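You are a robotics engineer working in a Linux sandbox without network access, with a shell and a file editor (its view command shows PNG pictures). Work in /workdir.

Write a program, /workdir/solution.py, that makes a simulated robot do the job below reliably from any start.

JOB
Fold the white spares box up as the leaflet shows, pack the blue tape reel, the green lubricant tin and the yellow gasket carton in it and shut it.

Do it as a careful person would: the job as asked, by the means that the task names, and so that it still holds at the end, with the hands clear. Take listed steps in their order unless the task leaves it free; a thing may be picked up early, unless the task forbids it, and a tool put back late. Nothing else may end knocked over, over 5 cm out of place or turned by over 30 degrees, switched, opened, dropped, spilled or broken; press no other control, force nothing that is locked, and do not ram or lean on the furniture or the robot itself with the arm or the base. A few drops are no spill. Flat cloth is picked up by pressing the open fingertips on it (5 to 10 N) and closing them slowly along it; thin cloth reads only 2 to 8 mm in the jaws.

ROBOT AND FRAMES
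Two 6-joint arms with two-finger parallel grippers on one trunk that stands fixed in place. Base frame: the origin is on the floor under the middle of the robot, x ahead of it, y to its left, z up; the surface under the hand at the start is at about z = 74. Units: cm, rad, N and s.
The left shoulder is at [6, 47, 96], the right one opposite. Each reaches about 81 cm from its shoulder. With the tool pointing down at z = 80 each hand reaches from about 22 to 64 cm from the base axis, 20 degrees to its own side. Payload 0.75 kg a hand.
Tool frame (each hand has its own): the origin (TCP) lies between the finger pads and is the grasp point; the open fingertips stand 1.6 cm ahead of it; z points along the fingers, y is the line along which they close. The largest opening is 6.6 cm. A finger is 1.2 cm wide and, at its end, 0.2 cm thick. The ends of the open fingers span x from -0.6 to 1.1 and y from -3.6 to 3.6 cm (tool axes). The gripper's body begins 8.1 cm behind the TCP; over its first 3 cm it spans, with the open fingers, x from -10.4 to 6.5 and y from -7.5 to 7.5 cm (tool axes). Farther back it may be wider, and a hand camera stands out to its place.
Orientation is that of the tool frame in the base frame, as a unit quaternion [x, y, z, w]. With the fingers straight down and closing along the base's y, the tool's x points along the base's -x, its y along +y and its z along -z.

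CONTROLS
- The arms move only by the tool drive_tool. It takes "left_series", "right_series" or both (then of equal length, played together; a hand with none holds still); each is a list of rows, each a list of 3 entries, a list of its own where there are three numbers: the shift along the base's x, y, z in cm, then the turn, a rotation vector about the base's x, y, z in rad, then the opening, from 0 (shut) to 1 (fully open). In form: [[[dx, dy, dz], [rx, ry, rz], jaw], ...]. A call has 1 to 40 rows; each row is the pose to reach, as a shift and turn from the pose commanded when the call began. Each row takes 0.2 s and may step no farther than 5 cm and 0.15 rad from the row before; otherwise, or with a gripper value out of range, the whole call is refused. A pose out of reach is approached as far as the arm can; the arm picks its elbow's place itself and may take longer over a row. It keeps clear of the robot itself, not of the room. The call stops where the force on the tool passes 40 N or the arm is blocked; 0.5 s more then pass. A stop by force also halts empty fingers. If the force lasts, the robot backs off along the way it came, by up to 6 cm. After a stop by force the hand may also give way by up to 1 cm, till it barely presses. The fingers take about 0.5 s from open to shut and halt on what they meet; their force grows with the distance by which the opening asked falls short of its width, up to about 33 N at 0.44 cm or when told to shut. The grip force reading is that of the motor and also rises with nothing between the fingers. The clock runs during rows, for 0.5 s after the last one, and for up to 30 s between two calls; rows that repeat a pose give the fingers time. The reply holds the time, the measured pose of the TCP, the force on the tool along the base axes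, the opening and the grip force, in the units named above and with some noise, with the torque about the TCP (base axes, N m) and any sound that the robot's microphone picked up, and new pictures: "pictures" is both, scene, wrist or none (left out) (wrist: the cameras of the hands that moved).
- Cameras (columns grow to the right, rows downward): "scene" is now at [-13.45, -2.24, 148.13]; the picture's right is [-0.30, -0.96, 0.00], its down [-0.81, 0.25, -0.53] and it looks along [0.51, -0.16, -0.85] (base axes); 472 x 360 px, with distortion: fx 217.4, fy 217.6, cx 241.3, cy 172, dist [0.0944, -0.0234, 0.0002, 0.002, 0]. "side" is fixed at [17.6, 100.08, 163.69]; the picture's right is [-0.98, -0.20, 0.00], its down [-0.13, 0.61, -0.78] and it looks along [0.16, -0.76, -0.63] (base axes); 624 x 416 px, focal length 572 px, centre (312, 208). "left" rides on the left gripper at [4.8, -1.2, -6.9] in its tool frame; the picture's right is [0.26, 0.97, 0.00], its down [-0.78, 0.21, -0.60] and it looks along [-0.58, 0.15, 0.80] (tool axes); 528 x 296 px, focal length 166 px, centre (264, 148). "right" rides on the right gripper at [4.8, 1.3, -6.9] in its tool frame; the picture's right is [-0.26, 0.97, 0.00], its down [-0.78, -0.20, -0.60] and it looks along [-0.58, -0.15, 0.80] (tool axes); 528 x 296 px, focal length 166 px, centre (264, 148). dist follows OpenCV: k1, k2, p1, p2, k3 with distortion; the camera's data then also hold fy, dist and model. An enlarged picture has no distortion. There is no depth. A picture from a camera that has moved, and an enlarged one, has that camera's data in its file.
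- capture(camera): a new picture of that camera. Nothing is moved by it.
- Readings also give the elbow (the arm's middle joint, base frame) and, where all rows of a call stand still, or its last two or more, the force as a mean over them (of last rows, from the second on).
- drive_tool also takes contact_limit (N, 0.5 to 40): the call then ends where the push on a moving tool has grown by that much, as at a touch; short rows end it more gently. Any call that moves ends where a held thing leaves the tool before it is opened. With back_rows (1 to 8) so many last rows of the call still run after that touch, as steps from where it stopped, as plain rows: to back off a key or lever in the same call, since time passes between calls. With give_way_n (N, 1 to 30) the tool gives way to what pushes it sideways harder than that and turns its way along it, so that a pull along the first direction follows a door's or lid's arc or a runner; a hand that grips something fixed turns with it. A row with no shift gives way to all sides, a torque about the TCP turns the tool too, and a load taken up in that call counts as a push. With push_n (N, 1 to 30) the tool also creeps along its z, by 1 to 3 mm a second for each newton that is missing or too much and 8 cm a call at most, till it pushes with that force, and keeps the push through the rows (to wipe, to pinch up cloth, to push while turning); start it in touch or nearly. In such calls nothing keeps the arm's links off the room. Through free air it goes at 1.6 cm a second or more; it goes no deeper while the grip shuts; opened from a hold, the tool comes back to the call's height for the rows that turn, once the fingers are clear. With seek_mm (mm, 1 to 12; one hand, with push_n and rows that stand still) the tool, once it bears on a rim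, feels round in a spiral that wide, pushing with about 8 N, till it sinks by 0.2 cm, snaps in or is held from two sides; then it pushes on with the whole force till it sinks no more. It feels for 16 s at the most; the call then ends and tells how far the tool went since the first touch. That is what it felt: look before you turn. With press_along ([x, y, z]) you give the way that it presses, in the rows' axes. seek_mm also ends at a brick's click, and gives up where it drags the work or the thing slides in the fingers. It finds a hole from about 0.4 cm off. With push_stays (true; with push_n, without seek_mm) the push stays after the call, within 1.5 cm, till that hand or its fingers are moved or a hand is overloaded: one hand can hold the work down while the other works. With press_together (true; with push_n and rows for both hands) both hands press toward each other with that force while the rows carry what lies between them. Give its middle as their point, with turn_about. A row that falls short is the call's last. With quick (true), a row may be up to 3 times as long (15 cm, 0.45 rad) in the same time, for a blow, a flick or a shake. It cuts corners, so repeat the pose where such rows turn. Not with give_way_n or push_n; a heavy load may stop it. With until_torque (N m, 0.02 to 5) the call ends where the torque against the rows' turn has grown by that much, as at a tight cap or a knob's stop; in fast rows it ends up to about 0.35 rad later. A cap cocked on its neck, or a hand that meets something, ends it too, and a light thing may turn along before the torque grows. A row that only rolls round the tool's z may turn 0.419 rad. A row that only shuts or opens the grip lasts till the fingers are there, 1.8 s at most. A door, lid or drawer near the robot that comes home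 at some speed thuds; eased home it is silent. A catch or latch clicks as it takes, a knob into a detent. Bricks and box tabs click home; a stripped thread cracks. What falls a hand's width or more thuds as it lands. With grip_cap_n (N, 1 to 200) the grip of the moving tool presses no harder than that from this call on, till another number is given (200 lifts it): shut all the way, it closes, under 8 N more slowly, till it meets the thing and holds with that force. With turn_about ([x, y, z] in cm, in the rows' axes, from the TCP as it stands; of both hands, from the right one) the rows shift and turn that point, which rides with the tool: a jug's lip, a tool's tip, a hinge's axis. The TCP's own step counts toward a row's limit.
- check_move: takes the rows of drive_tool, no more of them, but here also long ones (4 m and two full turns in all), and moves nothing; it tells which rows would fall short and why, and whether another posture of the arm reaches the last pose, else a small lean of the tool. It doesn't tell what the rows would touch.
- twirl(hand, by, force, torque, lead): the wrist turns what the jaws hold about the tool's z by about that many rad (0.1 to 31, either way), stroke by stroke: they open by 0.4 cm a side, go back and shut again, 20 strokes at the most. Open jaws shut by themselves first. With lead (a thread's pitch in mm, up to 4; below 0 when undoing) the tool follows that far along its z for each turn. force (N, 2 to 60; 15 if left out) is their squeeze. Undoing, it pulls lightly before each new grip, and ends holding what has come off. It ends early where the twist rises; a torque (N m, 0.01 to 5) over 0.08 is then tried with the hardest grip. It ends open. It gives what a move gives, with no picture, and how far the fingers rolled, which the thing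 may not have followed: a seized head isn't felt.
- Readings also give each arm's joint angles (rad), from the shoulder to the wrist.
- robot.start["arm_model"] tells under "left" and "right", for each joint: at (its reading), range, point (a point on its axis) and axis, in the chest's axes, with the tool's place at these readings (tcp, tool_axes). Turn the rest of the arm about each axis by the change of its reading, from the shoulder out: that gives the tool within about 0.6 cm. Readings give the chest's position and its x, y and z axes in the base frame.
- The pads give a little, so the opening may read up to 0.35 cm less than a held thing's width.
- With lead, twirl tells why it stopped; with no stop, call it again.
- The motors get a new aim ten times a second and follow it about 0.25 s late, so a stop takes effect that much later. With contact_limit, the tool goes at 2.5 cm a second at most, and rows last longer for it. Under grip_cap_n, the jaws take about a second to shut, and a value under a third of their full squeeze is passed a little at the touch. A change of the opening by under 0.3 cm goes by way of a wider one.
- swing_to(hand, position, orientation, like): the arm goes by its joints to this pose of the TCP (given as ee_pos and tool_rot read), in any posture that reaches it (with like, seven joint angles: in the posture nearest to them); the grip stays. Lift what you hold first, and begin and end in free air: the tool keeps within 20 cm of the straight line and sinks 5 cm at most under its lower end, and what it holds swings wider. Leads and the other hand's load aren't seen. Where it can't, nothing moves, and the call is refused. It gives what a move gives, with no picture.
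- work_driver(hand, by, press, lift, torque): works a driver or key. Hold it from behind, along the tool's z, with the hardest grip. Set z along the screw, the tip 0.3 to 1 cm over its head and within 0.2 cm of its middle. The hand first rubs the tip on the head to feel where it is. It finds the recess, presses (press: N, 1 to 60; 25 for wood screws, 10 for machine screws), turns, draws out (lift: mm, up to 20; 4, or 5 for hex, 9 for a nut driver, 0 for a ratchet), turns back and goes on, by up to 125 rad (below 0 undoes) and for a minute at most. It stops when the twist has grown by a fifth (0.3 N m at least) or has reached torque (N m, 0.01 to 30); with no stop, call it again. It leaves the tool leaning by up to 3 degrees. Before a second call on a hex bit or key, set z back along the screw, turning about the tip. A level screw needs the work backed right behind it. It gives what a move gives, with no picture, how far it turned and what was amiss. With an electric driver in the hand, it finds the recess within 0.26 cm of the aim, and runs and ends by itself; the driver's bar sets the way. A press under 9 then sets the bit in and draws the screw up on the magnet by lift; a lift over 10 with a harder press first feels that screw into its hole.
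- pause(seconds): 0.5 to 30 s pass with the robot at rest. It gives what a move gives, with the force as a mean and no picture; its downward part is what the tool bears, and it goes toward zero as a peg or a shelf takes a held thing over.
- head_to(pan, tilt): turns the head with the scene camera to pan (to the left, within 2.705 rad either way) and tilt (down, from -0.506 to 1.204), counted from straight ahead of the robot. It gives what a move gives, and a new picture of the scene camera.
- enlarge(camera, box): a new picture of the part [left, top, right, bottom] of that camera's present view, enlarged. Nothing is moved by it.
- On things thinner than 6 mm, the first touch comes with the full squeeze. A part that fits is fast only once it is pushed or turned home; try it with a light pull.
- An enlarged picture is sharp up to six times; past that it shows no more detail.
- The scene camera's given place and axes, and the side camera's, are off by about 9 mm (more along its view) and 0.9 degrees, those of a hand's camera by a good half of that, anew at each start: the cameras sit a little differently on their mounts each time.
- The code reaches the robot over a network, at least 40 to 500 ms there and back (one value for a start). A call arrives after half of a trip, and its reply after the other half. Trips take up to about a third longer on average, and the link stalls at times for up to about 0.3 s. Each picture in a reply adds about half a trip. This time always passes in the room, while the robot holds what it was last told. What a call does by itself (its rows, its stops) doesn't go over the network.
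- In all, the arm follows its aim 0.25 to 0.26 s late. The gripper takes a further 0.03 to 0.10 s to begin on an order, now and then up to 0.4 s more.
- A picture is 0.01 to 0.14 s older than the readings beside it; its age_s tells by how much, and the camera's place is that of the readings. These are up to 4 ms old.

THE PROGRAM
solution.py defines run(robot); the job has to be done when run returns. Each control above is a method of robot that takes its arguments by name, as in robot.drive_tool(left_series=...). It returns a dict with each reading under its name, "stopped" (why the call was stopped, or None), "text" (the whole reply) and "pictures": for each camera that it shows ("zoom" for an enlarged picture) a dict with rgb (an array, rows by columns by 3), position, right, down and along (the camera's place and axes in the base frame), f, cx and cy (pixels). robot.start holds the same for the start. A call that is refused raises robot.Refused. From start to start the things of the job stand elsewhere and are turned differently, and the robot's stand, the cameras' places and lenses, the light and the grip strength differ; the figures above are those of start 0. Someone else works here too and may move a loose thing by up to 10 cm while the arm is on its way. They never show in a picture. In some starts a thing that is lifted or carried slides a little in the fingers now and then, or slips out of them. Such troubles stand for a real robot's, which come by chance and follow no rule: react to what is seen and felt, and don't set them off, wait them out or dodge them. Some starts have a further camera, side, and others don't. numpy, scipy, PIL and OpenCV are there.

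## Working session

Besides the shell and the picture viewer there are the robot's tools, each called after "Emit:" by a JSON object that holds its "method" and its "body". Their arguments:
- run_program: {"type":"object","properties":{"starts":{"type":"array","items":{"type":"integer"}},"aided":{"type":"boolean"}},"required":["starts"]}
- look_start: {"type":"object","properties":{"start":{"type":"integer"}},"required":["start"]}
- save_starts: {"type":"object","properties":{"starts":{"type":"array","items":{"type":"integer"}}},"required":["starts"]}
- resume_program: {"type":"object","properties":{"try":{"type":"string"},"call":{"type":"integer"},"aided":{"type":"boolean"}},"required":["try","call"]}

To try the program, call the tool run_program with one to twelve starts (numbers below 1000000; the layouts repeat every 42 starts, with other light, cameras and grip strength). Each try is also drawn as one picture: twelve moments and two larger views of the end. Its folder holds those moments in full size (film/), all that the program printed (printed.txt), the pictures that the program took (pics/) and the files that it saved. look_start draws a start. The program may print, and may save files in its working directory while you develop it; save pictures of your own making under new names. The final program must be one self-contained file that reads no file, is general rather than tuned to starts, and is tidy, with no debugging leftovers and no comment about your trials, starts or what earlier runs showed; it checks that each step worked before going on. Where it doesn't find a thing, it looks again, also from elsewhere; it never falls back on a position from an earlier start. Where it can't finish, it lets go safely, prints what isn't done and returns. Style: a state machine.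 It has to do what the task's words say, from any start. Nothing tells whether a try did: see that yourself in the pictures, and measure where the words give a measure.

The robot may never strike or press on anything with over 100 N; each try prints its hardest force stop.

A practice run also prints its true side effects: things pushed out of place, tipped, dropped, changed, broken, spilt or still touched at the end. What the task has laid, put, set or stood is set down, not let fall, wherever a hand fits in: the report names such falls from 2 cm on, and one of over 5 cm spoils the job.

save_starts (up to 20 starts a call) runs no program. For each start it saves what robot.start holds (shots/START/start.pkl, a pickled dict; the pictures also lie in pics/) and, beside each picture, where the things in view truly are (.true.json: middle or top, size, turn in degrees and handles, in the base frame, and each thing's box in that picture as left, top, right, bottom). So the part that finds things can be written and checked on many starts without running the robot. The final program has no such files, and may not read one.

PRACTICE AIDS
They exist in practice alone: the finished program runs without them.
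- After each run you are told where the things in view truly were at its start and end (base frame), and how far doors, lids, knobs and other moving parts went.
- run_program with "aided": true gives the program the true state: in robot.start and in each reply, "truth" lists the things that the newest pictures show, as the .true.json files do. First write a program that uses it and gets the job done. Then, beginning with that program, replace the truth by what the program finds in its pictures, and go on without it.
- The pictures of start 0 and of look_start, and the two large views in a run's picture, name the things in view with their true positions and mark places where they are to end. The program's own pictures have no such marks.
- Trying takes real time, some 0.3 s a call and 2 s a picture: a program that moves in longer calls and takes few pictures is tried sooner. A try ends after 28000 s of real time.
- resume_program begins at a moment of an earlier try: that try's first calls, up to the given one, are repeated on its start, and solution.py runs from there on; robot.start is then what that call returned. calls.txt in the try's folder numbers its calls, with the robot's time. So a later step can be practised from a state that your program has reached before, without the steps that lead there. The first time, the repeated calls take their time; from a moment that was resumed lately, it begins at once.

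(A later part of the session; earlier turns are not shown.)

```bash
cd /workdir && cat src/head.py && sed -n 1,330p src/steps.py
```

```text
"""Folds the white spares box, packs the reel, the tin and the carton in it and shuts it.

A state machine (Job, STATES and run, at the end) follows the leaflet. After each step a model of the card is fitted to
new pictures, and a state is left only when its creases are seen to be folded.
Units: cm and N; degrees for creases and for a hand's slant, else rad.
"""
import re
from collections import Counter
from contextlib import suppress
from copy import copy
from functools import cache, partial
from itertools import product

import cv2
import numpy as np
from scipy.spatial import cKDTree
from scipy.spatial.transform import Rotation as Rot

TABLE = 74.0
HANDS = ('left', 'right')
TIP = np.array([0.3, 0.0, 1.6])      # the middle of the fingertips, from the TCP in tool axes
OPENING = 6.6
U, V, UP = np.eye(3)


class Failed(Exception):
    """A step that could not be done."""


class NoWay(Failed):
    """A step for which no way was found."""


def turn(rotvec):
    return cv2.Rodrigues(np.array(rotvec, float))[0]


def rotvec(R):
    return Rot.from_matrix(R).as_rotvec()


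def unit(v):
    v = np.array(v, float)
    return v / np.linalg.norm(v)


def axes(z, x):
    """The tool's axes with the fingers along z and the hand camera's side toward x."""
    z = unit(z)
    x = unit(np.array(x, float) - z * np.dot(x, z))
    return np.c_[x, np.cross(z, x), z]


def lean(degrees, toward):
    """The direction that leans so far from straight down toward a level direction."""
    t = np.radians(degrees)
    return np.r_[unit(toward[:2]) * np.sin(t), -np.cos(t)]


# ---------------------------------------------------------------- the folds
PIN_FORCE, PINCH_FORCE, HOLD_FORCE, PRISE_FORCE = 24.0, 15.0, 20.0, 8.0
FEED = 0.22                      # the share of a crease's force that is pushed with before it is felt
PINCHED = 1.6                    # the opening round the rolled front wall, at the most
PINCH_AT = -3.0                  # where along that wall it is pinched
UPRIGHT = 92                     # a side wall that is left at this angle stays about square
CREASE_STIFFNESS = 0.035         # N cm for each degree of spring and each cm of crease


def spring(angle, rest=0.0):
    """By how many degrees a crease springs back from this angle."""
    return float(np.clip(angle - rest, 0, 7.6 + 0.39 * angle))


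class Flap:
    """A panel to fold: the middle of its crease, the way out from there, its length and width, and its parent's normal."""

    def __init__(self, name, crease, out, length, width, up=UP):
        self.name, self.out, self.length, self.width, self.up = name, out, length, width, up
        self.crease, self.along = np.array([*crease, CARD / 2][:3]), np.cross(up, out)

    def normal(self, angle):
        """The way in which its outer face is pushed to fold it."""
        return self.up * np.cos(np.radians(angle)) - self.out * np.sin(np.radians(angle))

    def face(self, angle, radius, offset=0.0, off=0.0):
        """A point of its outer face, or `off` that face."""
        return self.crease + offset * self.along + radius * self.normal(angle - 90) - (CARD / 2 + off) * self.normal(angle)

    def angle_at(self, point):
        """The angle at which the point lies on its outer face."""
        x, y = (point - self.crease) @ self.out, (point - self.crease) @ self.up
        return (np.degrees(np.arctan2(y, x) + np.arcsin(min(CARD / 2 / np.hypot(x, y), 1))) + 90) % 360 - 90

    def push(self, angle, rest, radius):
        return self.normal(angle) * spring(angle, rest) * CREASE_STIFFNESS * self.width / radius


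SIDES = [Flap('sideL', (-9.15, 0), -U, 4.37, 11.1), Flap('sideR', (9.15, 0), U, 4.37, 11.1)]
WINGS = [Flap('wingL', (-8.7, 16.7), -U, 3.55, 9.5), Flap('wingR', (8.7, 16.7), U, 3.55, 9.5)]
FRONT = Flap('inner', (0, -10.86), -V, 4.06, 17.6)
CREASED = {'front': 22, 'top': 24, 'inner': 13}
HALF_ROLLED = {'front': 52, 'top': 55, 'inner': 30}
ROLLED = {'front': 89, 'top': 80, 'inner': 99}
SHUT = {'back': 87, 'lid': 92, 'flap': 86}
CREASING, CLOSING = 'crease the front wall', 'shut the lid'


def on_front(wall, top, inner, radius):
    """A point of the inner panel's outer face, with the front's three creases at these angles."""
    return folded({'front': wall, 'top': top, 'inner': inner}, 'inner', 0, -10.88 - radius, 0)


def pressing(slope, force):
    return force * FRONT.normal(slope)


class Folder(Bench):
    """The folds. Each one first plans and yields its cost, so that it can be priced, and is carried out when it is run on."""

    def approach(self, arm, pose, width, back, near=0.9):
        """Brings the hand from afar to a pose, by way of the one `back`."""
        self.travel(arm, arm.posture(*self.pose(*back)), width)
        self.go(arm, (pose[0] + near * unit(back[0] - pose[0]), pose[1]), step=2)
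        self.rig.settle(arm)
        if np.linalg.norm(arm.tip - arm.forward(arm.goal)[0]) > 0.9:
            raise Failed(f'the {arm.hand} hand does not get to its place')
        self.go(arm, pose)

    def lift(self, flap, offsets=(0, 2, -2)):
        """Bends a flap that lies flat up a little: one finger pins the card, the other grips the flap's edge and rises."""
        opening = min(flap.length + 2.5, OPENING)
        tilt, top = -np.degrees(0.39 / opening), 30
        options = []
        for offset in offsets:
            pin = flap.crease + offset * flap.along - (opening - flap.length - 0.6) * flap.out + CARD / 2 * UP
            for arm, side, sway in product((self.left, self.right), (1, -1), (0, 7, -7)):
                first, last = (finger_at(pin, straddle(flap.out, t, side, sway), -side, w)
                               for t, w in ((tilt, opening), (top, opening - 1)))
                options.append((0.1 * abs(offset) + 0.5 * abs(sway), arm, [raised(first, 6), first, last], (pin, side, sway)))
        cost, arm, poses, (pin, side, sway), _ = self.only(self.rank(options, self.box.outline()), 'lift the ' + flap.name)
        yield cost
        print('   lift', flap.name, arm.hand, round(cost, 1), pin, side, sway)  #dev
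        self.outcomes = [{flap.name: 12}]
        self.attempts[flap.name] += 1

        def pivot(moves, asked, **options):
            return self.trace(arm, [finger_at(pin, straddle(flap.out, t, side, sway), -side, w) for t, w in moves], asked, **options)

        self.park(self.other(arm))
        self.approach(arm, poses[1], opening, poses[0])
        self.bear(arm, -PIN_FORCE * UP)
        self.log(arm)  #dev
        for _ in range(4):
            drop = (self.tip(arm, -side) - self.tip(arm, side))[2]
            if 0.28 < drop < 0.39:
                break
            tilt += np.clip((drop - 0.33) * 14, -2.5, 2.5)
            pivot([(tilt, opening)], opening)
        self.log(arm)  #dev
        self.rig.grip(arm, 0, hold=0, grip_cap_n=PINCH_FORCE)
        self.log(arm)  #dev
        pin[:2], arm.pushing = self.tip(arm, -side)[:2], -side
        pivot([(t, arm.width) for t in np.linspace(tilt, 0, 10)], 0)
        self.log(arm)  #dev
        for tilt, less in ((8, 0), (19, 0), (top, 4)):
            arm.push = self.box.R @ ((less - PIN_FORCE) * UP)
            pivot([(tilt, arm.width - 0.05)], 0, step=0.6)
            self.log(arm); self.peek(flap.crease, 8)  #dev
            if arm.width < flap.length - 0.6:
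                break
        self.rig.anchor(arm)
        pin[:2] = self.tip(arm, -side)[:2]
        pivot([(tilt, w) for w in np.linspace(arm.width, OPENING, 4)[1:]], np.linspace(arm.width, OPENING, 4)[1:], pushes=-4 * UP)
        self.leave(arm)

    def only(self, ranked, what):
        if not ranked:
            raise NoWay(f'no hand can reach to {what}')
        return ranked[0]

    def pair(self, options, width, holds_of, card, what, together=None):
        """The best way to work with one hand while the other one holds the card down on one of the places."""
        holds, solved, best = {}, {}, (self.too_dear,)
        for cost, arm, poses, choice, path in self.rank(options, card, 6):
            other, order = self.other(arm), poses[:together]
            if other not in holds:
                holds[other] = holds_of(other, card)
            for number, (hold_cost, hold, opening, finger) in enumerate(holds[other]):
                if cost + hold_cost > best[0]:
                    break
                least = 2.0 - 0.5 * np.log(best[0] - cost - hold_cost)
                tight = next((i for i, pose in enumerate(order) if hand_gap(pose, width, hold[1], opening) < least), None)
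                if tight is not None:
                    order.insert(0, order.pop(tight))
                    continue
                if (other, number) not in solved:
                    solved[other, number] = self.arm_cost(other, hold)
                more, postures = solved[other, number]
                if cost + hold_cost + more < best[0]:
                    gap = min(self.arm_gap(arm, q, width, postures[1], opening) for q in path[:together])
                    total = cost + hold_cost + more + np.exp((2.0 - gap) / 0.5)
                    if total < best[0]:
                        best = (total, arm, poses, choice, (hold, opening, finger), cost, hold_cost + more, gap)
        if len(best) == 1:
            raise NoWay(f'the two hands cannot reach to {what}')
        yield best[0]
        print('   pair', what, best[1].hand, np.round([best[0], *best[5:]], 1), np.round(best[3], 2), 'hold', best[4][0][1][0], best[4][0][1][1][:, 2], best[4][1])  #dev
        return best[1:5]

    def holds_on(self, places):
        return lambda arm, card: self.holds(arm, places, card)

    def holds(self, arm, places, card):
        """The ways to set both fingertips down side by side around one of the places: (cost, poses, opening)."""
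        options, standing = [], card[card[:, 2] > self.box.origin[2] + 0.9]
        for cost, place in places:
            reach = self.box.R.T @ unit((self.box.world(place) - arm.points[0]) * [1, 1, 0])
            for slant, swing, side in product((10, 22, 32, 42), np.linspace(-1.2, 1.2, 7), (1, -1)):
                toward = turn(UP * swing) @ reach
                pose = (place + 0.15 * UP, axes(lean(slant, toward), side * toward))
                for width in (5.0, 3.0, 1.0):
                    if block_gap(standing, self.pose(*pose), finger_blocks(width)) > 0.6:
                        options.append((cost + (slant / 45) ** 2 + 0.4 * (5 - width) + self.hand_cost([pose], card),
                                        [back_off(raised(pose, 3), 4), pose], width, 0))
                        break
        return sorted(options, key=lambda o: o[0])

    def hold(self, arm, poses, width, finger, against):
        """Presses the card onto the table, and a little against the way in which it will be pushed."""
        self.approach(arm, poses[1], width, poses[0])
        self.bear(arm, -HOLD_FORCE * UP - against, finger)

    def sweep(self, arm, flap, end, R, radius, offset, finger):
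        """Pushes a panel round its crease, each stride from where the fingertip has got to, and lets it spring back gently."""
        def pose(angle):
            return finger_at(flap.face(angle, radius, offset), R, finger)

        rest, arm.pushing, share = self.box.angles[flap.name], finger, FEED
        aim = angle = flap.angle_at(self.tip(arm, finger))
        for _ in range(40):
            tip = self.tip(arm, finger)
            out = np.linalg.norm(np.cross(tip - flap.crease, flap.along))
            print(f'[{flap.angle_at(tip):.0f} r{out:.1f} {share:.1f}]', end='')  #dev
            if out > flap.length + 0.3:
                break
            gain, angle = flap.angle_at(tip) - angle, flap.angle_at(tip)
            if angle > end - 3:
                self.let_set(5)
                self.log(arm); self.peek(flap.crease)  #dev
                break
            share = np.clip(share + 0.006 * (0.8 * (aim - angle + gain) - gain), 0.1, 1.6)
            aim = angle + np.clip(0.6 * (end - angle), 5, 16)
            self.rig.anchor(arm)
            if self.trace(arm, [pose(aim)], OPENING, share * flap.push(aim, rest, radius)):
                break
        self.rig.anchor(arm)
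        back = [pose(a) for a in np.linspace(angle, 0.5 * angle, 5)[1:]]
        if out < flap.length + 0.3:
            self.trace(arm, back, pushes=np.outer([0.5, 0.2, 0, 0], share * flap.push(angle, rest, radius)), step=1.5)

    def prise(self, arm, flap, R, finger, offset):
        """Pushes a slanted fingertip against the edge of a flat flap and leads it up; tells whether the edge stayed on it."""
        def beside(height):
            return finger_at(np.r_[(edge + 1.2 * flap.out)[:2], height], R, finger)

        edge = flap.face(0, flap.length, offset)
        self.go(arm, beside(0.1))
        self.bear(arm, -6 * UP, finger)
        self.rig.anchor(arm)
        self.trace(arm, [finger_at(np.r_[edge[:2], self.tip(arm, finger)[2]], R, finger)],
                   pushes=-3 * UP - PRISE_FORCE * flap.out, step=0.5)
        miss = self.tip(arm, finger) - edge
        print(f'   prise in {miss @ flap.out:.1f} z{miss[2]:.1f}', end='')  #dev
        for angle in (6, 12, 18, 26):
            self.rig.anchor(arm)
            self.trace(arm, [finger_at(flap.face(angle, flap.length, offset) + miss, R, finger)],
                       pushes=PRISE_FORCE * flap.normal(angle + 90) + UP, step=0.5)
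            stayed = np.linalg.norm(np.cross(self.tip(arm, finger) - miss - flap.crease, flap.along)) > flap.length - 0.7
            print(f' {angle}:{np.linalg.norm(np.cross(self.tip(arm, finger) - miss - flap.crease, flap.along)) - flap.length:.1f},{flap.angle_at(self.tip(arm, finger) - miss):.0f}', end='')  #dev
            if not stayed:
                break
        print()  #dev
        self.rig.anchor(arm)
        self.go(arm, beside(self.tip(arm, finger)[2] + 0.2), push=np.zeros(3))
        self.rig.settle(arm, 0.3, 2)
        return stayed

    def fold(self, flap, angle, places, offsets=(0, 2, -2)):
        """Prises a flap off the table, scoops it up with one finger and pushes it over to this angle."""
        start, slant, radius = max(self.box.angles[flap.name], 8), 45, flap.length - 1.1

        def stroke(offset, side, swing):
            R = straddle(flap.out, -slant, side, 0, swing)
            points = [flap.face(a, flap.length, offset) + 1.1 * R[:, 2] for a in np.linspace(min(start, 90 - slant), 90 - slant, 4)]
            points[0][2] = max(points[0][2], 0.3)
            entry = np.r_[(flap.face(min(start, 90 - slant), flap.length, offset) + flap.out)[:2], points[0][2]]
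            return ([finger_at(p, R, side) for p in [entry + 5 * UP, entry] + points]
                    + [finger_at(flap.face(a, radius, offset), R, side) for a in (90, angle)])

        options = [(0.1 * abs(offset) + (swing / 20) ** 2, arm, [stroke(offset, side, swing)[i] for i in (0, 1, 5, 6, 7)],
                    (offset, side, swing))
                   for offset, arm, side, swing in product(offsets, (self.left, self.right), (1, -1), (0, 15, -15, 30, -30))]
        card = np.vstack([self.box.outline(**{flap.name: a}) for a in (start, 90, angle)])
        arm, _, (offset, side, swing), hold = yield from self.pair(options, OPENING, self.holds_on(places), card, 'fold the ' + flap.name)
        other, poses = self.other(arm), stroke(offset, side, swing)
        self.outcomes = [{flap.name: 0.6 * angle, **{ear: -38 for ear in HINGES if PANELS[ear][0] == flap.name}}]
        self.attempts[flap.name] += 1
        self.park(arm)
        self.hold(other, *hold, -3 * flap.out)
        self.approach(arm, poses[1], OPENING, poses[0])
        if start < 11:
            any(self.prise(arm, flap, poses[0][1], side, offset) for _ in range(3))
            self.go(arm, poses[1])
        arm.pushing = side
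        self.trace(arm, poses[2:6], pushes=FEED * np.array([flap.push(a, start, radius) for a in np.linspace(start, 90 - slant, 4)]))
        self.sweep(arm, flap, angle, poses[0][1], radius, offset, side)
        self.leave(arm)
        self.leave(other)

    def fold_side(self, flap):
        places = [(0.05 * (6 + u), flap.out * u + v * V + CARD * UP) for u in (-5, -2.5, 0) for v in (-3, 0, 3)]
        return self.fold(flap, 156, places)

    def fold_wing(self, flap):
        """Folds a wing flat onto the lid, which lies on the table."""
        places = [(0.1 * abs(d - 6), flap.crease - d * flap.out + a * flap.along + CARD / 2 * UP) for d in (5, 8, 11) for a in (-2, 1)]
        return self.fold(flap, 160, places, offsets=(0,))

    def fold_inner(self):
        return self.fold(FRONT, 45, [(0.1 * abs(u) + 0.3 * (v + 8), np.array([u, v, CARD])) for u in (0, 4, -4, 7, -7) for v in (-8, -6.6)])

    def fold_tuck(self, angle=88):
        """Grips the tuck flap, with the lid in the air, and twists it round its crease; the lid is lowered meanwhile."""
        def grasp(back, flap, finger, sway):
            F, t = panel_frames({'back': back, 'lid': self.box.angles['lid'], 'flap': flap})['flap']
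            z = F @ [np.sin(sway), -np.cos(sway), 0]
            return F @ [0, 22.1, CARD / 2] + t, np.c_[np.cross(finger * F[:, 2], z), finger * F[:, 2], z]

        def stroke(lowered, finger, sway, count):
            stops = np.linspace([back, start], [back - lowered, angle], count + 1)
            poses = [grasp(*stop, finger, sway) for stop in (*stops, (back, 0.6 * angle))]
            return [back_off(poses[0], 5)] + poses

        back, start = self.box.angles['back'], self.box.angles['flap']
        options = [(4 * sway ** 2 + abs(lowered - 10) / 10, arm, stroke(lowered, finger, sway, 3), (lowered, finger, sway))
                   for arm, lowered, finger, sway in product((self.left, self.right), (0, 10, 20), (1, -1), (0, 0.25, -0.25))]
        cost, arm, _, choice, _ = self.only(self.rank(options, self.box.outline()), 'fold the tuck flap')
        yield cost
        print('   tuck', arm.hand, round(cost, 1), choice)  #dev
        poses = stroke(*choice, 12)
        self.outcomes = [{'flap': 0.6 * angle, 'lid': 2}]
        self.park(self.other(arm))
        self.approach(arm, poses[1], 4.5, poses[0], near=3)
        self.rig.grip(arm, 0, grip_cap_n=200)
        for part in (poses[2:6], poses[6:10], poses[10:-1]):
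            self.rig.anchor(arm)
            self.trace(arm, part)
            self.log(arm); self.peek((0, 10, 6))  #dev
        self.let_set()
        self.rig.anchor(arm)
        self.go(arm, poses[-1], step=1.5)
        self.rig.grip(arm, 3.0)
        self.leave(arm)

    def press(self, place, force, what, outcomes):
        """Presses down on a place near the front wall with the shut fingertips."""
        options = [((slant / 20) ** 2 + 0.2 * abs(offset), arm, [raised(pose, 5), pose], None)
                   for arm, offset, slant, side in product((self.left, self.right), (0, 3, -3), (0, 12, -12, 24, -24), (1, -1))
                   for pose in [(place + offset * U, straddle(U, slant, side))]]
        cost, arm, poses, _, _ = self.only(self.rank(options, self.box.outline()), what)
        yield cost
        self.outcomes = outcomes
        self.park(self.other(arm))
        self.approach(arm, poses[1], 0, poses[0])
        for share in (0.4, 0.7, 1.0):
            self.rig.anchor(arm)
            self.bear(arm, -share * force * UP, hold=2)
            self.log(arm); self.peek(place, 12)  #dev
        self.leave(arm)

    def seat(self):
        """Presses the top of the rolled front wall down, so that its tabs go into their slots."""
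        return self.press(np.array([0, -5.5, 4.8]), 24, 'press the front wall home', [HALF_ROLLED])

    def fold_ear(self, name, angle=166):
        """Grips an ear of a standing side from above and twists it round its crease."""
        su, sv = (1 if name[-1] == 'R' else -1), (1 if name[-2] == 'B' else -1)
```

```bash
cd /workdir && sed -n 330,749p src/steps.py
```

```text
        su, sv = (1 if name[-1] == 'R' else -1), (1 if name[-2] == 'B' else -1)
        side, start = PANELS[name][0], self.box.angles[name]

        def grasp(wall, ear, finger, tilt):
            F, t = panel_frames({side: wall, name: ear})[name]
            z = F @ [-su * np.cos(tilt), np.sin(tilt), 0]
            return F @ [su * 11.5, sv * (9.45 - 0.25 * sv), CARD / 2] + t, np.c_[np.cross(finger * F[:, 2], z), finger * F[:, 2], z]

        def stroke(wall, finger, tilt, count):
            first = grasp(self.box.angles[side], start, finger, tilt)
            return ([back_off(first, 5), first] + [grasp(wall, a, finger, tilt) for a in np.linspace(start, angle, count + 1)[1:]]
                    + [grasp(UPRIGHT, angle / 2, finger, tilt)])

        options = [(4 * tilt ** 2 + abs(wall - 88) / 8, arm, stroke(wall, finger, tilt, 4), (wall, finger, tilt))
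                   for arm, wall, finger, tilt in product((self.left, self.right), (76, 82, 88), (1, -1), (0, 0.25, -0.25))]
        places = [(0.03 * (6 + su * u), np.array([u, v, CARD])) for u in (-su * 5, -su * 2.5, 0) for v in (-3, 0, 3)]
        arm, _, choice, hold = yield from self.pair(options, 2.5, self.holds_on(places), self.box.outline(), 'fold the ' + name)
        other, poses = self.other(arm), stroke(*choice, 12)
        self.outcomes = [{name: 86, side: 87}]
        self.park(arm)
        self.hold(other, *hold, 0 * U)
        self.approach(arm, poses[1], 2.5, poses[0], near=3)
        self.rig.grip(arm, 0, grip_cap_n=200)
        for part in (poses[2:6], poses[6:10], poses[10:-1]):
            self.rig.anchor(arm)
            self.trace(arm, part)
        self.let_set()
        self.peek()  #dev
        self.rig.anchor(arm)
        self.trace(arm, poses[-3:8:-1] + poses[-1:], step=1.5)
        self.bear(arm, -3 * UP)
        self.rig.grip(arm, 2.0)
        self.leave(arm)
        self.leave(other)

    def stroke(self, out, stops, holds, offsets, what, outcomes, keys, sways=(0, 8, -8, 16, -16), last=None, **angles):
        """Leads one hand through stops in the plane across a crease, while the other one holds the card.

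        A stop is (finger, its place, slant, opening, push), and may add how far short of it, along the push, the finger may stay."""
        def pose(stop, offset, side, sway):
            finger, place, slant, width = stop[:4]
            return finger_at(place + offset * np.cross(UP, out), straddle(out, -slant, side, sway), finger * side, width)

        options = [(0.1 * abs(offset) + (sway / 15) ** 2, arm, [pose(stops[i], offset, side, sway) for i in (0, 1, *keys, -1)],
                    (offset, side, sway))
                   for offset, arm, side, sway in product(offsets, (self.left, self.right), (1, -1), sways)]
        arm, poses, choice, hold = yield from self.pair(options, stops[keys[-1]][3], holds, self.box.outline(**angles), what, -1)
        other, side = self.other(arm), choice[1]
        self.outcomes = outcomes
        self.attempts[what] += 1
        self.park(arm)
        self.hold(other, *hold, -3 * out)
        was = self.tip(other, hold[2])
        self.approach(arm, poses[1], stops[1][3], poses[0])
        self.rig.grip(arm, stops[1][3], grip_cap_n=200)
        for stop in stops[2:last]:
            self.box.origin[:2] += (self.box.R @ (self.tip(other, hold[2]) - was))[:2]
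            self.rig.anchor(arm)
            arm.pushing = stop[0] * side
            if self.trace(arm, [pose(stop, *choice)], stop[3], stop[4]):
                raise Failed(f'it took too much force to {what}')
            print(np.array(stop[1][1:]).round(1), self.tip(arm, -side)[1:].round(1), self.tip(arm, side)[1:].round(1), (self.box.R.T @ arm.force).round(), end=''); self.peek((0, -6, 3), 12)  #dev
            if any((stop[1] - self.tip(arm, arm.pushing)) @ unit(stop[4]) > short for short in stop[5:]):
                raise Failed(f'something was in the way to {what}')
        return arm, lambda stop: pose(stop, *choice)

    def crease_front(self):
        """Scoops the front wall up against a finger of the holding hand and bends its inner panel over."""
        def holds(_, card):
            options = []
            for u, tilt, side, sway in product((0, 1.2, -1.2), (30, 36, 42), (1, -1), (0, 10, -10, 20, -20)):
                pose = finger_at(np.array([u, -5.25, CARD + 0.1]), straddle(-V, tilt, side, sway), -side, 2.8)
                cost = 0.1 * abs(tilt - 36) + (sway / 15) ** 2 + self.hand_cost([pose], card)
                options.append((cost, [back_off(raised(pose, 3), 4), pose], 2.8, -side))
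            return sorted(options, key=lambda o: o[0])

        edge = folded(self.box.angles, 'inner', 0, -14.92, 0)
        low = edge * [1, 1, 0] + max(0.45, edge[2] - 1.2) * UP
        farther = 0.3 + 0.3 * (self.attempts[CREASING] % 3)
        stops = [(1, place, 45, OPENING, 0 * V) for place in (low - V + 6 * UP, low - V, low + 0.8 * V)]
        stops += [(1, low + 0.9 * V, 45, OPENING, V, 0.75)]
        stops += [(1, on_front(wall, top, 20, radius + farther * (wall > 40)), 45, width, pressing(wall + top + 20, force))
                  for wall, top, radius, width, force in ((5, 5, 2.7, OPENING, 1), (20, 10, 1.8, OPENING, 2), (42, 12, 1.0, 4.8, 3),
                                                          (45, 30, 1.1, 4.8, 5), (45, 50, 1.3, 4.8, 5), (45, 68, 1.6, 4.8, 5))]
        stops += [(1, on_front(30, 25, 15, 2.7), 45, OPENING, 0 * V)]
        arm, _ = yield from self.stroke(-V, stops, holds, (4, -4, 5.5, -5.5), CREASING, [CREASED], (6, 9))
        self.leave(arm)
        self.leave(self.other(arm))

    def roll(self):
        """Pushes the front wall up, rolls its inner panel over the ears and pinches the two together."""
        def on_wall(angle, radius):
            return folded({'front': angle}, 'front', 0, -5.91 - radius, 0)

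        wall = self.box.angles['front']
        low = on_wall(wall, 3.4) * [1, 1, 0] + max(0.4, on_wall(wall, 3.4)[2] - 0.5) * UP
        entry = low - 3 * V
        stops = [(1, place, 45, OPENING, 0 * V) for place in (entry + 6 * UP - 3 * V, entry, low)]
        stops += [(1, on_wall(angle, 3.3), 45, OPENING, pressing(angle, 2)) for angle in (max(wall, 35), 60, 84)]
        if self.box.angles['top'] + self.box.angles['inner'] > 76:      # half rolled: the outer finger has to keep the wall up
            stops.append((1, on_wall(84, 2.7), 47, 5.8, pressing(84, 3)))
            arc = [((85, 48, 36, 2.6), 2.7, 3.5, 1), ((86, 62, 42, 2.6), 2.5, 3.5, 3), ((87, 82, 44, 2.9), 2.2, 2.5, 4)]
        else:
            top, inner = np.clip([self.box.angles['top'], self.box.angles['inner']], (15, 5), (38, 26))
            stops += [(1, on_wall(45, 3.0), 45, OPENING, 0 * V), (1, np.array([0, -17.5, 3.5]), 45, OPENING, 0 * V),
                      (-1, on_front(30, top, inner, 3.0) - 1.2 * V, 50, 3.0, 0 * V)]
            for wall, more, width, force in ((42, 0, 3.0, 1), (55, 2, 3.6, 2), (66, 6, 4.2, 3), (74, 13, 4.4, 3)):
                stops.append((-1, on_front(wall, top + more, inner + more, 3.1), 50, width, pressing(wall + top + inner + 2 * more, force)))
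            arc = [((77, 54, 36, 3.1), 2.6, 0.5, 3), ((78, 72, 40, 3.1), 2.4, 0, 4), ((84, 88, 42, 3.1), 2.2, 0, 4)]
        for angles, height, on, down in arc + [((87, 95, 48, 3.1), 1.8, 0.5, 5)]:
            place = on_front(*angles)
            span = place - on_wall(angles[0], height)
            slant = max(10, np.degrees(np.arctan2(span[2], span[1])))
            stops.append((-1, place, slant, np.linalg.norm(span), np.array([0, on, -down]), 0.85))
        stops += [(-1, np.array([0, v, w]), slant, width, -down * UP) for v, w, slant, width, down in
                  ((-3.4, 1.45, 0, 2.65, 3), (-3.5, 1.25, -18, 3.5, 3), (-5.1, 1.6, -18, 1.9, 6))]
        places = [(0.6 * v + 0.3 * abs(u + 3), np.array([u, v, CARD])) for u in (-3, -1.5, 0) for v in (1, 2.2, 3.4)]
        arm, pose = yield from self.stroke(-V, stops, self.holds_on(places), (PINCH_AT,), 'roll the front wall', [HALF_ROLLED, ROLLED],
                                           (5, -4, -7), (0, -6, 6), -3)
        self.rig.anchor(arm)
        self.rig.follow(arm, [arm.goal], push=np.zeros(3))
        self.leave(self.other(arm), 10)
        self.park(self.other(arm))
        self.rig.anchor(arm)
        self.trace(arm, [pose(stops[-3])], *stops[-3][3:], hold=1)
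        self.log(arm)  #dev
        self.latch_pressed(arm)
        self.rig.anchor(arm)
        self.rig.follow(arm, [arm.goal], push=np.zeros(3), width=OPENING, hold=2)
        self.leave(arm)

    def latch(self, arm, pose, stop):
        """Pinches the inner panel to the wall, bears down and eases the grip till the tabs drop into their slots.

        The steeper the pinch, the more it lifts the tabs: off the floor if they stick there, but over the slots if it is too steep."""
        finger, place, slant, width, push = stop
        clicks = self.rig.clicks
        for steeper in (0, 9):
            self.rig.anchor(arm)
            self.trace(arm, [pose((finger, place, slant - steeper, width))], width, push, hold=1)
            self.rig.settle(arm, 0.15, 1)
            self.log(arm)  #dev
            self.bear(arm, -6 * UP)
            self.rig.grip(arm, 0, hold=12, grip_cap_n=200)
            self.log(arm)  #dev
            self.rig.anchor(arm)
            if arm.width > PINCHED:
                low = arm.goal
                self.rig.follow(arm, [lifted(low, 1)], push=np.zeros(3), hold=8)
                self.rig.follow(arm, [low])
                self.log(arm, 'lifted')  #dev
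            if arm.width < PINCHED:
                self.attempts['pinch'] += 1
                break
        self.rig.anchor(arm)
        self.bear(arm, -15 * UP, hold=2)
        self.log(arm)  #dev
        for force in (14, 9, 6):
            self.rig.grip(arm, 0, hold=3, grip_cap_n=force)
            self.log(arm)  #dev
            if self.rig.clicks > clicks or min(self.tip(arm, side)[2] for side in (1, -1)) < 0.7:
                break

    def latch_pressed(self, arm):
        """Pinches the inner panel to the wall while the other hand keeps the wall's top down, and then presses the tabs home."""
        def press(force):
            self.rig.anchor(other)
            self.bear(other, -force * UP, hold=3)
            self.log(other); self.log(arm)  #dev

        other, R, options, card = self.other(arm), self.box.R.T @ arm.R, [], self.box.bend(ROLLED).outline()
        for sway in (0.1, 0.25):
            aside = (self.tip(arm), turn(-np.sign(R[1, 1]) * R[:, 1] * (sway - np.arcsin(R[0, 2]))) @ R)
            awkward = self.hand_cost([aside], card) + self.arm_cost(arm, [aside])[0] + 8 * sway
            for slant, swing, side in product((48, 56), (0.5, 0.75, 1.0, 1.25), (1, -1)):
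                toward = turn(UP * swing) @ -U
                pose = (np.array([7.0, -5.5, 4.6]) + 1.1 * toward, axes(lean(slant, toward), side * np.cross(UP, toward)))
                cost = awkward + (slant / 40) ** 2 + 2 * swing ** 2 + np.exp((2.0 - hand_gap(pose, 0, aside, arm.width)) / 0.5)
                options.append((cost, other, [back_off(raised(pose, 3), 2), pose], aside))
        _, _, poses, aside, _ = self.only(self.rank(options, card), 'press the front wall home')
        print('   beside', poses[1][1][:, 2], aside[1][:, 2], self.box.origin - self.off)  #dev
        self.rig.anchor(arm)
        self.go(arm, aside)
        self.log(arm); self.see((0, -5, 3), 14, 'scene')  #dev
        self.approach(other, poses[1], 0, poses[0], near=1.8)
        self.log(other)  #dev
        clicks = self.rig.clicks
        press(5)
        self.rig.grip(arm, 0, hold=8, grip_cap_n=200)
        self.log(arm)  #dev
        if arm.width > PINCHED:
            press(0)
        self.rig.grip(arm, 0, hold=3, grip_cap_n=12)
        for force in (10, 16):
            if self.rig.clicks == clicks:
                press(force)
        self.capture(other)  #dev
        self.leave(other)

    def leans_on(self, place, way):
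        """The ways to hold the box with the shut fingertips on a place, slanted along this way."""
        def holds(_, card):
            options = []
            for slant, swing, side in product((36, 44), (0, 0.25, -0.25), (1, -1)):
                toward = turn(UP * swing) @ way
                pose = (place, axes(lean(slant, toward), side * toward))
                options.append((10 * swing ** 2 + self.hand_cost([pose], card), [back_off(raised(pose, 3), 4), pose], 0, 0))
            return sorted(options, key=lambda o: o[0])

        return holds

    def nudge(self):
        """Pushes in a tuck flap that stands on the front wall, while the other hand bears on the lid near its crease."""
        on = folded({**self.box.angles, 'flap': 86}, 'flap', 0, 22.8, 0)
        on[2] = max(on[2], 5.4)
        stops = [(1, on + v * V + w * UP, 48, 0, push * V) for v, w, push in
                 ((-4, 4, 0), (-1.2, 0.2, 0), (0, 0.2, 2), (0.5, 0.2, 4), (1.0, 0, 5), (1.0, -0.4, 5), (-2, 0.3, 0))]
        holds = self.leans_on(folded(self.box.angles, 'lid', 0, 12.6, -0.1), -V)
        arm, _ = yield from self.stroke(-V, stops, holds, (0,), 'push the tuck flap in', [SHUT], (4,))
        self.leave(arm)
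        self.leave(self.other(arm))

    def shut(self):
        """One hand pushes the lid over and backs the box; the other holds the front wall, then tucks the flap in behind it."""
        def pushing(total, radius, force, width=0.0, off=0.0):
            total = max(total, back + bent)
            wall = min(90, total - bent)
            push = force * turn(U * np.radians(total)) @ UP - 0.4 * force * UP * (total > 90)
            return -1, folded({'back': wall, 'lid': total - wall}, 'lid', 0, 10.22 + radius, -off), 42, width, push

        def backing(lid, gap=0.0):
            rise = np.radians(90 - lid)
            height = 4.45 + (4.66 - gap) * np.tan(rise) + CARD / 2 / np.cos(rise)
            return -1, np.array([0, 1.25 + gap, height]), 42, OPENING, -1.0 * V - 2.0 * UP

        def tucking(lid, angle, radius, off=0.0):
            F = turn(U * np.radians(90 + lid))
            flap = Flap('flap', folded({'back': 90, 'lid': lid}, 'lid', 0, 21.0), F @ V, 3.45, 16.4, F @ UP)
            off += 0.5 * abs(flap.normal(angle) @ R[:, 0])
            return (flap.face(angle, radius, 0, off), R), FEED * flap.push(angle, rest, radius)

        def lid_angle():
            return 90 - np.degrees(np.arctan2(max(self.tip(arm, finger)[2] for finger in (1, -1)) - 4.55, 4.6))

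        def tuck(lid, angle, radius):
            self.box.origin += self.box.R @ V * max(0, self.tip(arm)[1] - was)
            self.rig.anchor(other)
            self.rig.anchor(arm)
            if self.together((other, *tucking(lid, angle, radius)), (arm, pose(backing(lid)), backing(lid)[4])):
                raise Failed('it took too much force to tuck the flap in')
            self.log(arm); self.log(other); self.peek((0, 0, 3), 14)  #dev

        back, bent, rest = (self.box.angles[name] for name in ('back', 'lid', 'flap'))
        ajar = (61, 59, 63)[self.attempts[CLOSING] % 3]      # the lid's angle while the flap is pushed in over the front wall
        nearer = np.clip(0.05 * (bent - 10), 0, 1.7)      # a lid that is bent already is pushed lower down, or the back wall lags
        first = pushing(0, 8.8, 0, 0, 1.8)
        stops = [(-1, first[1] + 5 * unit(V + UP), *first[2:]), first, pushing(62, 9, 0.5, 0, 0.3), pushing(78, 9, 1), pushing(93, 9, 1.5),
                 pushing(102, 8.5 - nearer / 2, 2), pushing(112, 8 - nearer, 2, 2), pushing(125, 7.2 - nearer, 2, OPENING),
                 backing(50, 0.5), backing(56), backing(ajar)]
        holds = self.leans_on(np.array([0, -5.2, 4.9]), V)
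        outcomes = [SHUT] + [{'back': 50, 'lid': lid} for lid in (25, 35, 45)]
        arm, pose = yield from self.stroke(V, stops, holds, (0,), CLOSING, outcomes, (4, 8), (0, 8, -8), last=9, back=90, lid=80)
        other = self.other(arm)
        R = self.box.R.T @ other.forward(other.goal)[1]
        self.rig.anchor(other)
        self.go(other, (self.tip(other) + 0.6 * UP - 0.3 * V, None), (np.array([0, -10.5, 8.0]), R), push=np.zeros(3))
        for stop in stops[9:]:
            if lid_angle() < 47.5:
                raise Failed('the finger did not get behind the back wall')
            self.rig.anchor(arm)
            self.trace(arm, [pose(stop)], stop[3], stop[4])
            self.log(arm); self.peek((0, 0, 3), 14)  #dev
        self.go(other, tucking(ajar, rest, 2.9, 2.5)[0], tucking(ajar, rest, 2.9, 0.6)[0])
        self.rig.settle(other)
        was = self.tip(arm)[1]
        for angle, radius in (((2 * rest + 90) / 3, 2.8), ((rest + 180) / 3, 2.7), (92, 2.6), (102, 2.5), (103, 2.5)):
            tuck(ajar, angle, radius)
        farther = 0
        for angle in (103, 103, 103, 103, 104, 105, 107, 109, 111, 113, 114, 115):
            jammed = arm.force[2] + other.force[2] > 16      # the flap stands on the wall: up again, and farther in
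            lid, farther = lid_angle() + (-3 if jammed else 5), min(farther + 8 * jammed, 16)
            if jammed: print('   jammed')  #dev
            tuck(lid, angle + farther, min(2.4, 10.78 * np.cos(np.radians(lid)) - 0.6))
            if lid_angle() > 75.5:
                break
        self.rig.anchor(other)
        self.go(other, (self.tip(other) - 2 * V + 0.3 * UP, None), push=np.zeros(3))
        self.peek((0, 0, 3), 14)  #dev
        for _ in range(6):
            if arm.force[2] < 16:
                self.rig.anchor(arm)
                self.trace(arm, [pose(backing(min(lid_angle() + 9, 91), 0.2))], OPENING, -4 * UP)
                self.log(arm); self.peek((0, 0, 3), 14)  #dev
        self.leave(other)
        self.leave(arm)

    def wall_grasps(self):
        """The ways to grip a standing wall over its top edge: (cost, pose with the tray flat on the table)."""
        for (name, su), v, finger, tilt in product((('sideL', -1), ('sideR', 1)), (2.5, 0, -2), (1, -1), (0, 0.3, -0.3, 0.55, -0.55)):
            if self.box.angles[name] > 55 and self.box.angles['front'] < 85:
                F, t = panel_frames({name: UPRIGHT if 74 < self.box.angles[name] < 100 else self.box.angles[name]})[name]
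                z = F @ [-su * np.cos(tilt), np.sin(tilt), 0]
                yield (0.15 * abs(v - 2.5) + 2 * tilt ** 2,
                       (F @ [su * 11.2, v, CARD / 2] + t, np.c_[np.cross(finger * F[:, 2], z), finger * F[:, 2], z]))
        if self.box.angles['front'] > 85:
            for u, finger, sway in product((0, 4, -4), (1, -1), (0, 15, -15, 30, -30)):
                yield 0.1 * abs(u) + (sway / 25) ** 2, (np.array([u, -5.58, 2.0]), straddle(V, 0, finger, sway))

    def held_at(self, grasp, spot, ahead=0.0, height=0.0):
        """Where a grasp on the tray is with the box at this spot; the hand may tilt `ahead` of the tray."""
        F, t = panel_frames({'tilt': spot[3]})['base']
        there = self.box.at(*spot)
        return (self.box.local(there.world(F @ grasp[0] + t)) + height * UP,
                self.box.R.T @ there.R @ turn(-U * np.radians(spot[3] + ahead)) @ grasp[1])

    def take_wall(self, ways, what):
        """Grips a wall so that the box can be led along one of the ways: (cost, [(spot, ahead), ...])."""
        options = [(cost + more, arm, [back_off(self.held_at(grasp, self.box.spot), 5), self.held_at(grasp, self.box.spot)]
                    + [self.held_at(grasp, *stop) for stop in way], (grasp, way))
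                   for (cost, grasp), arm, (more, way) in product(self.wall_grasps(), (self.left, self.right), ways)]
        cost, arm, poses, (grasp, way), _ = self.only(self.rank(options, np.zeros((1, 3))), what)
        yield cost
        print('   ', what, arm.hand, round(cost, 1), grasp[0], grasp[1][:, 2], way[-1])  #dev
        self.park(self.other(arm))
        self.approach(arm, poses[1], 3.0, poses[0], near=3)
        self.rig.grip(arm, 0, grip_cap_n=200)
        self.log(arm)  #dev
        return arm, grasp, way

    def let_go(self, arm, grasp, tilt):
        """Takes the box's place from the hand that holds it, and leaves it."""
        self.rig.settle(arm, 0.2, 2)
        self.log(arm)  #dev
        F, t = panel_frames({'tilt': tilt})['base']
        across = arm.R @ grasp[1].T @ U
        self.box.R = turn(UP * np.arctan2(across[1], across[0]))
        self.box.origin[:2] = (arm.tip - self.box.R @ (F @ grasp[0] + t))[:2]
        self.box.angles['tilt'] = tilt
        self.rig.grip(arm, 4.0)
        self.rig.move(arm, (arm.tip - 4.5 * arm.R[:, 2], None), step=2, push=np.zeros(3))

    def carry(self, spot):
        """Takes the box by a wall and slides it toward this spot, as far as one grip allows."""
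        was = self.box.spot
        change = spot - was
        change[2] = (change[2] + 180) % 360 - 180

        def way(part, bend):
            return [(was + p * change * [1, 1, 1, 0] + [bend * np.sin(np.pi * p / part), 0, 0, min(1.0, 2 * p) * change[3]], 0, 0.5)
                    for p in np.linspace(0, part, 5)]

        ways = {(part, bend): 12 * (1 - part) - 0.2 * bend + min(10, self.card_cost(*(self.box.at(*s[0]) for s in way(part, bend)[1:-1])))
                for part, bend in product((1, 0.75, 0.5), (0, -3))}
        best = [min(((part, 0), (part, -3)), key=ways.get) for part in (1, 0.75, 0.5)]
        arm, grasp, stops = yield from self.take_wall([(ways[key], way(*key)) for key in best], 'carry the box')
        stopped = self.go(arm, *[self.held_at(grasp, *stop) for stop in stops], self.held_at(grasp, stops[-1][0]), step=1.5)
        if stopped:
            self.rig.anchor(arm)
        self.let_go(arm, grasp, stops[-1][0][3])

    def raise_back(self):
        """Tips the tray over its back crease till the back wall is square to it; the box then rests on its lid."""
        def tipped(tilt, ahead=0.0):
            return np.r_[self.box.spot[:3], tilt], ahead

        slid = self.box.at(*self.box.world(3 * V)[:2], self.box.spot[2])
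        way = [tipped(43, 17), tipped(70, 20), tipped(92, -2), tipped(50)]
        arm, grasp, _ = yield from self.take_wall([(self.card_cost(slid), way)], 'tip the box')
        self.outcomes = [{'back': 43}] + [HALF_ROLLED] * (not self.fixed)
        self.go(arm, self.held_at(grasp, *tipped(0), 0.3), step=1.5)
        for tilt, ahead, down, on in ((18, 12, 0, 0), (38, 20, 1, 0), (58, 28, 3, 0), (72, 18, 9, 2), (86, 4, 10, 2)):
            self.rig.anchor(arm)
            self.go(arm, self.held_at(grasp, *tipped(tilt, ahead)), push=self.box.R @ (on * V - down * UP), step=1.5)
            self.log(arm); self.peek((0, 8, 4))  #dev
        for _ in range(5):
            if arm.width < 1.0:
                break
            self.rig.anchor(arm)
            self.go(arm, (self.tip(arm) + V, self.held_at(grasp, *tipped(90))[1]))
            self.log(arm); self.peek((0, 8, 4))  #dev
        self.let_set()
        self.rig.anchor(arm)
        self.go(arm, self.held_at(grasp, *tipped(75, 8)), push=np.zeros(3), step=1.5)
        self.go(arm, self.held_at(grasp, *tipped(50)), step=1.5)
        self.box.angles['back'] = 50
        self.let_go(arm, grasp, 50)

    def slide(self, options, what, force, shape=HAND):
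        """Presses the shut fingertips on something and draws it over the table; returns the shift in the base frame.

        An option is (cost, arm, the pose in which it presses, the shift that is wanted)."""
        options = [(cost, arm, [raised(pose, 6), pose, (pose[0] + way, pose[1])], self.box.R @ way) for cost, arm, pose, way in options]
        cost, arm, poses, way, _ = self.only(self.rank(options, self.box.outline(), 1, shape), what)
        yield cost
        print('   ', what, arm.hand, round(cost, 1), poses[1][0], (self.box.R @ poses[1][1])[:, 2], way)  #dev
        self.park(self.other(arm))
        self.approach(arm, poses[1], 0, poses[0])
        self.rig.bear(arm, -force * UP)
        self.log(arm)  #dev
        start = arm.tip
        for _ in range(20):
            left = (start + way - arm.tip) * [1, 1, 0]
            if left @ unit(way) < 0.8:
                break
            self.rig.move(arm, (arm.tip + left * min(1, 4 / np.linalg.norm(left)), None), step=0.8, push=force * (unit(way) / 4 - UP))
        shift = (arm.tip - start) * [1, 1, 0]
        self.log(arm)  #dev
        self.leave(arm)
        return shift

    def drag(self, spot):
        """Slides the blank, pressing on its base, so that its middle comes to this spot."""
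        way = self.box.R.T @ np.r_[spot[:2] - self.box.origin[:2], 0]
        options = []
        for arm, u, slant, roll in product((self.left, self.right), (0, 4, -4), (0, 12, 24), np.radians(np.arange(0, 360, 45))):
            place = np.array([u, 3, CARD + 0.1])
            reach = self.box.R.T @ unit((self.box.world(place) - arm.points[0]) * [1, 1, 0])
            options.append((0.3 * abs(u) + (slant / 20) ** 2, arm, (place, axes(lean(slant, reach), turn(UP * roll) @ reach)), way))
        shift = yield from self.slide(options, 'slide the blank', 12)
        self.box.origin += shift
```

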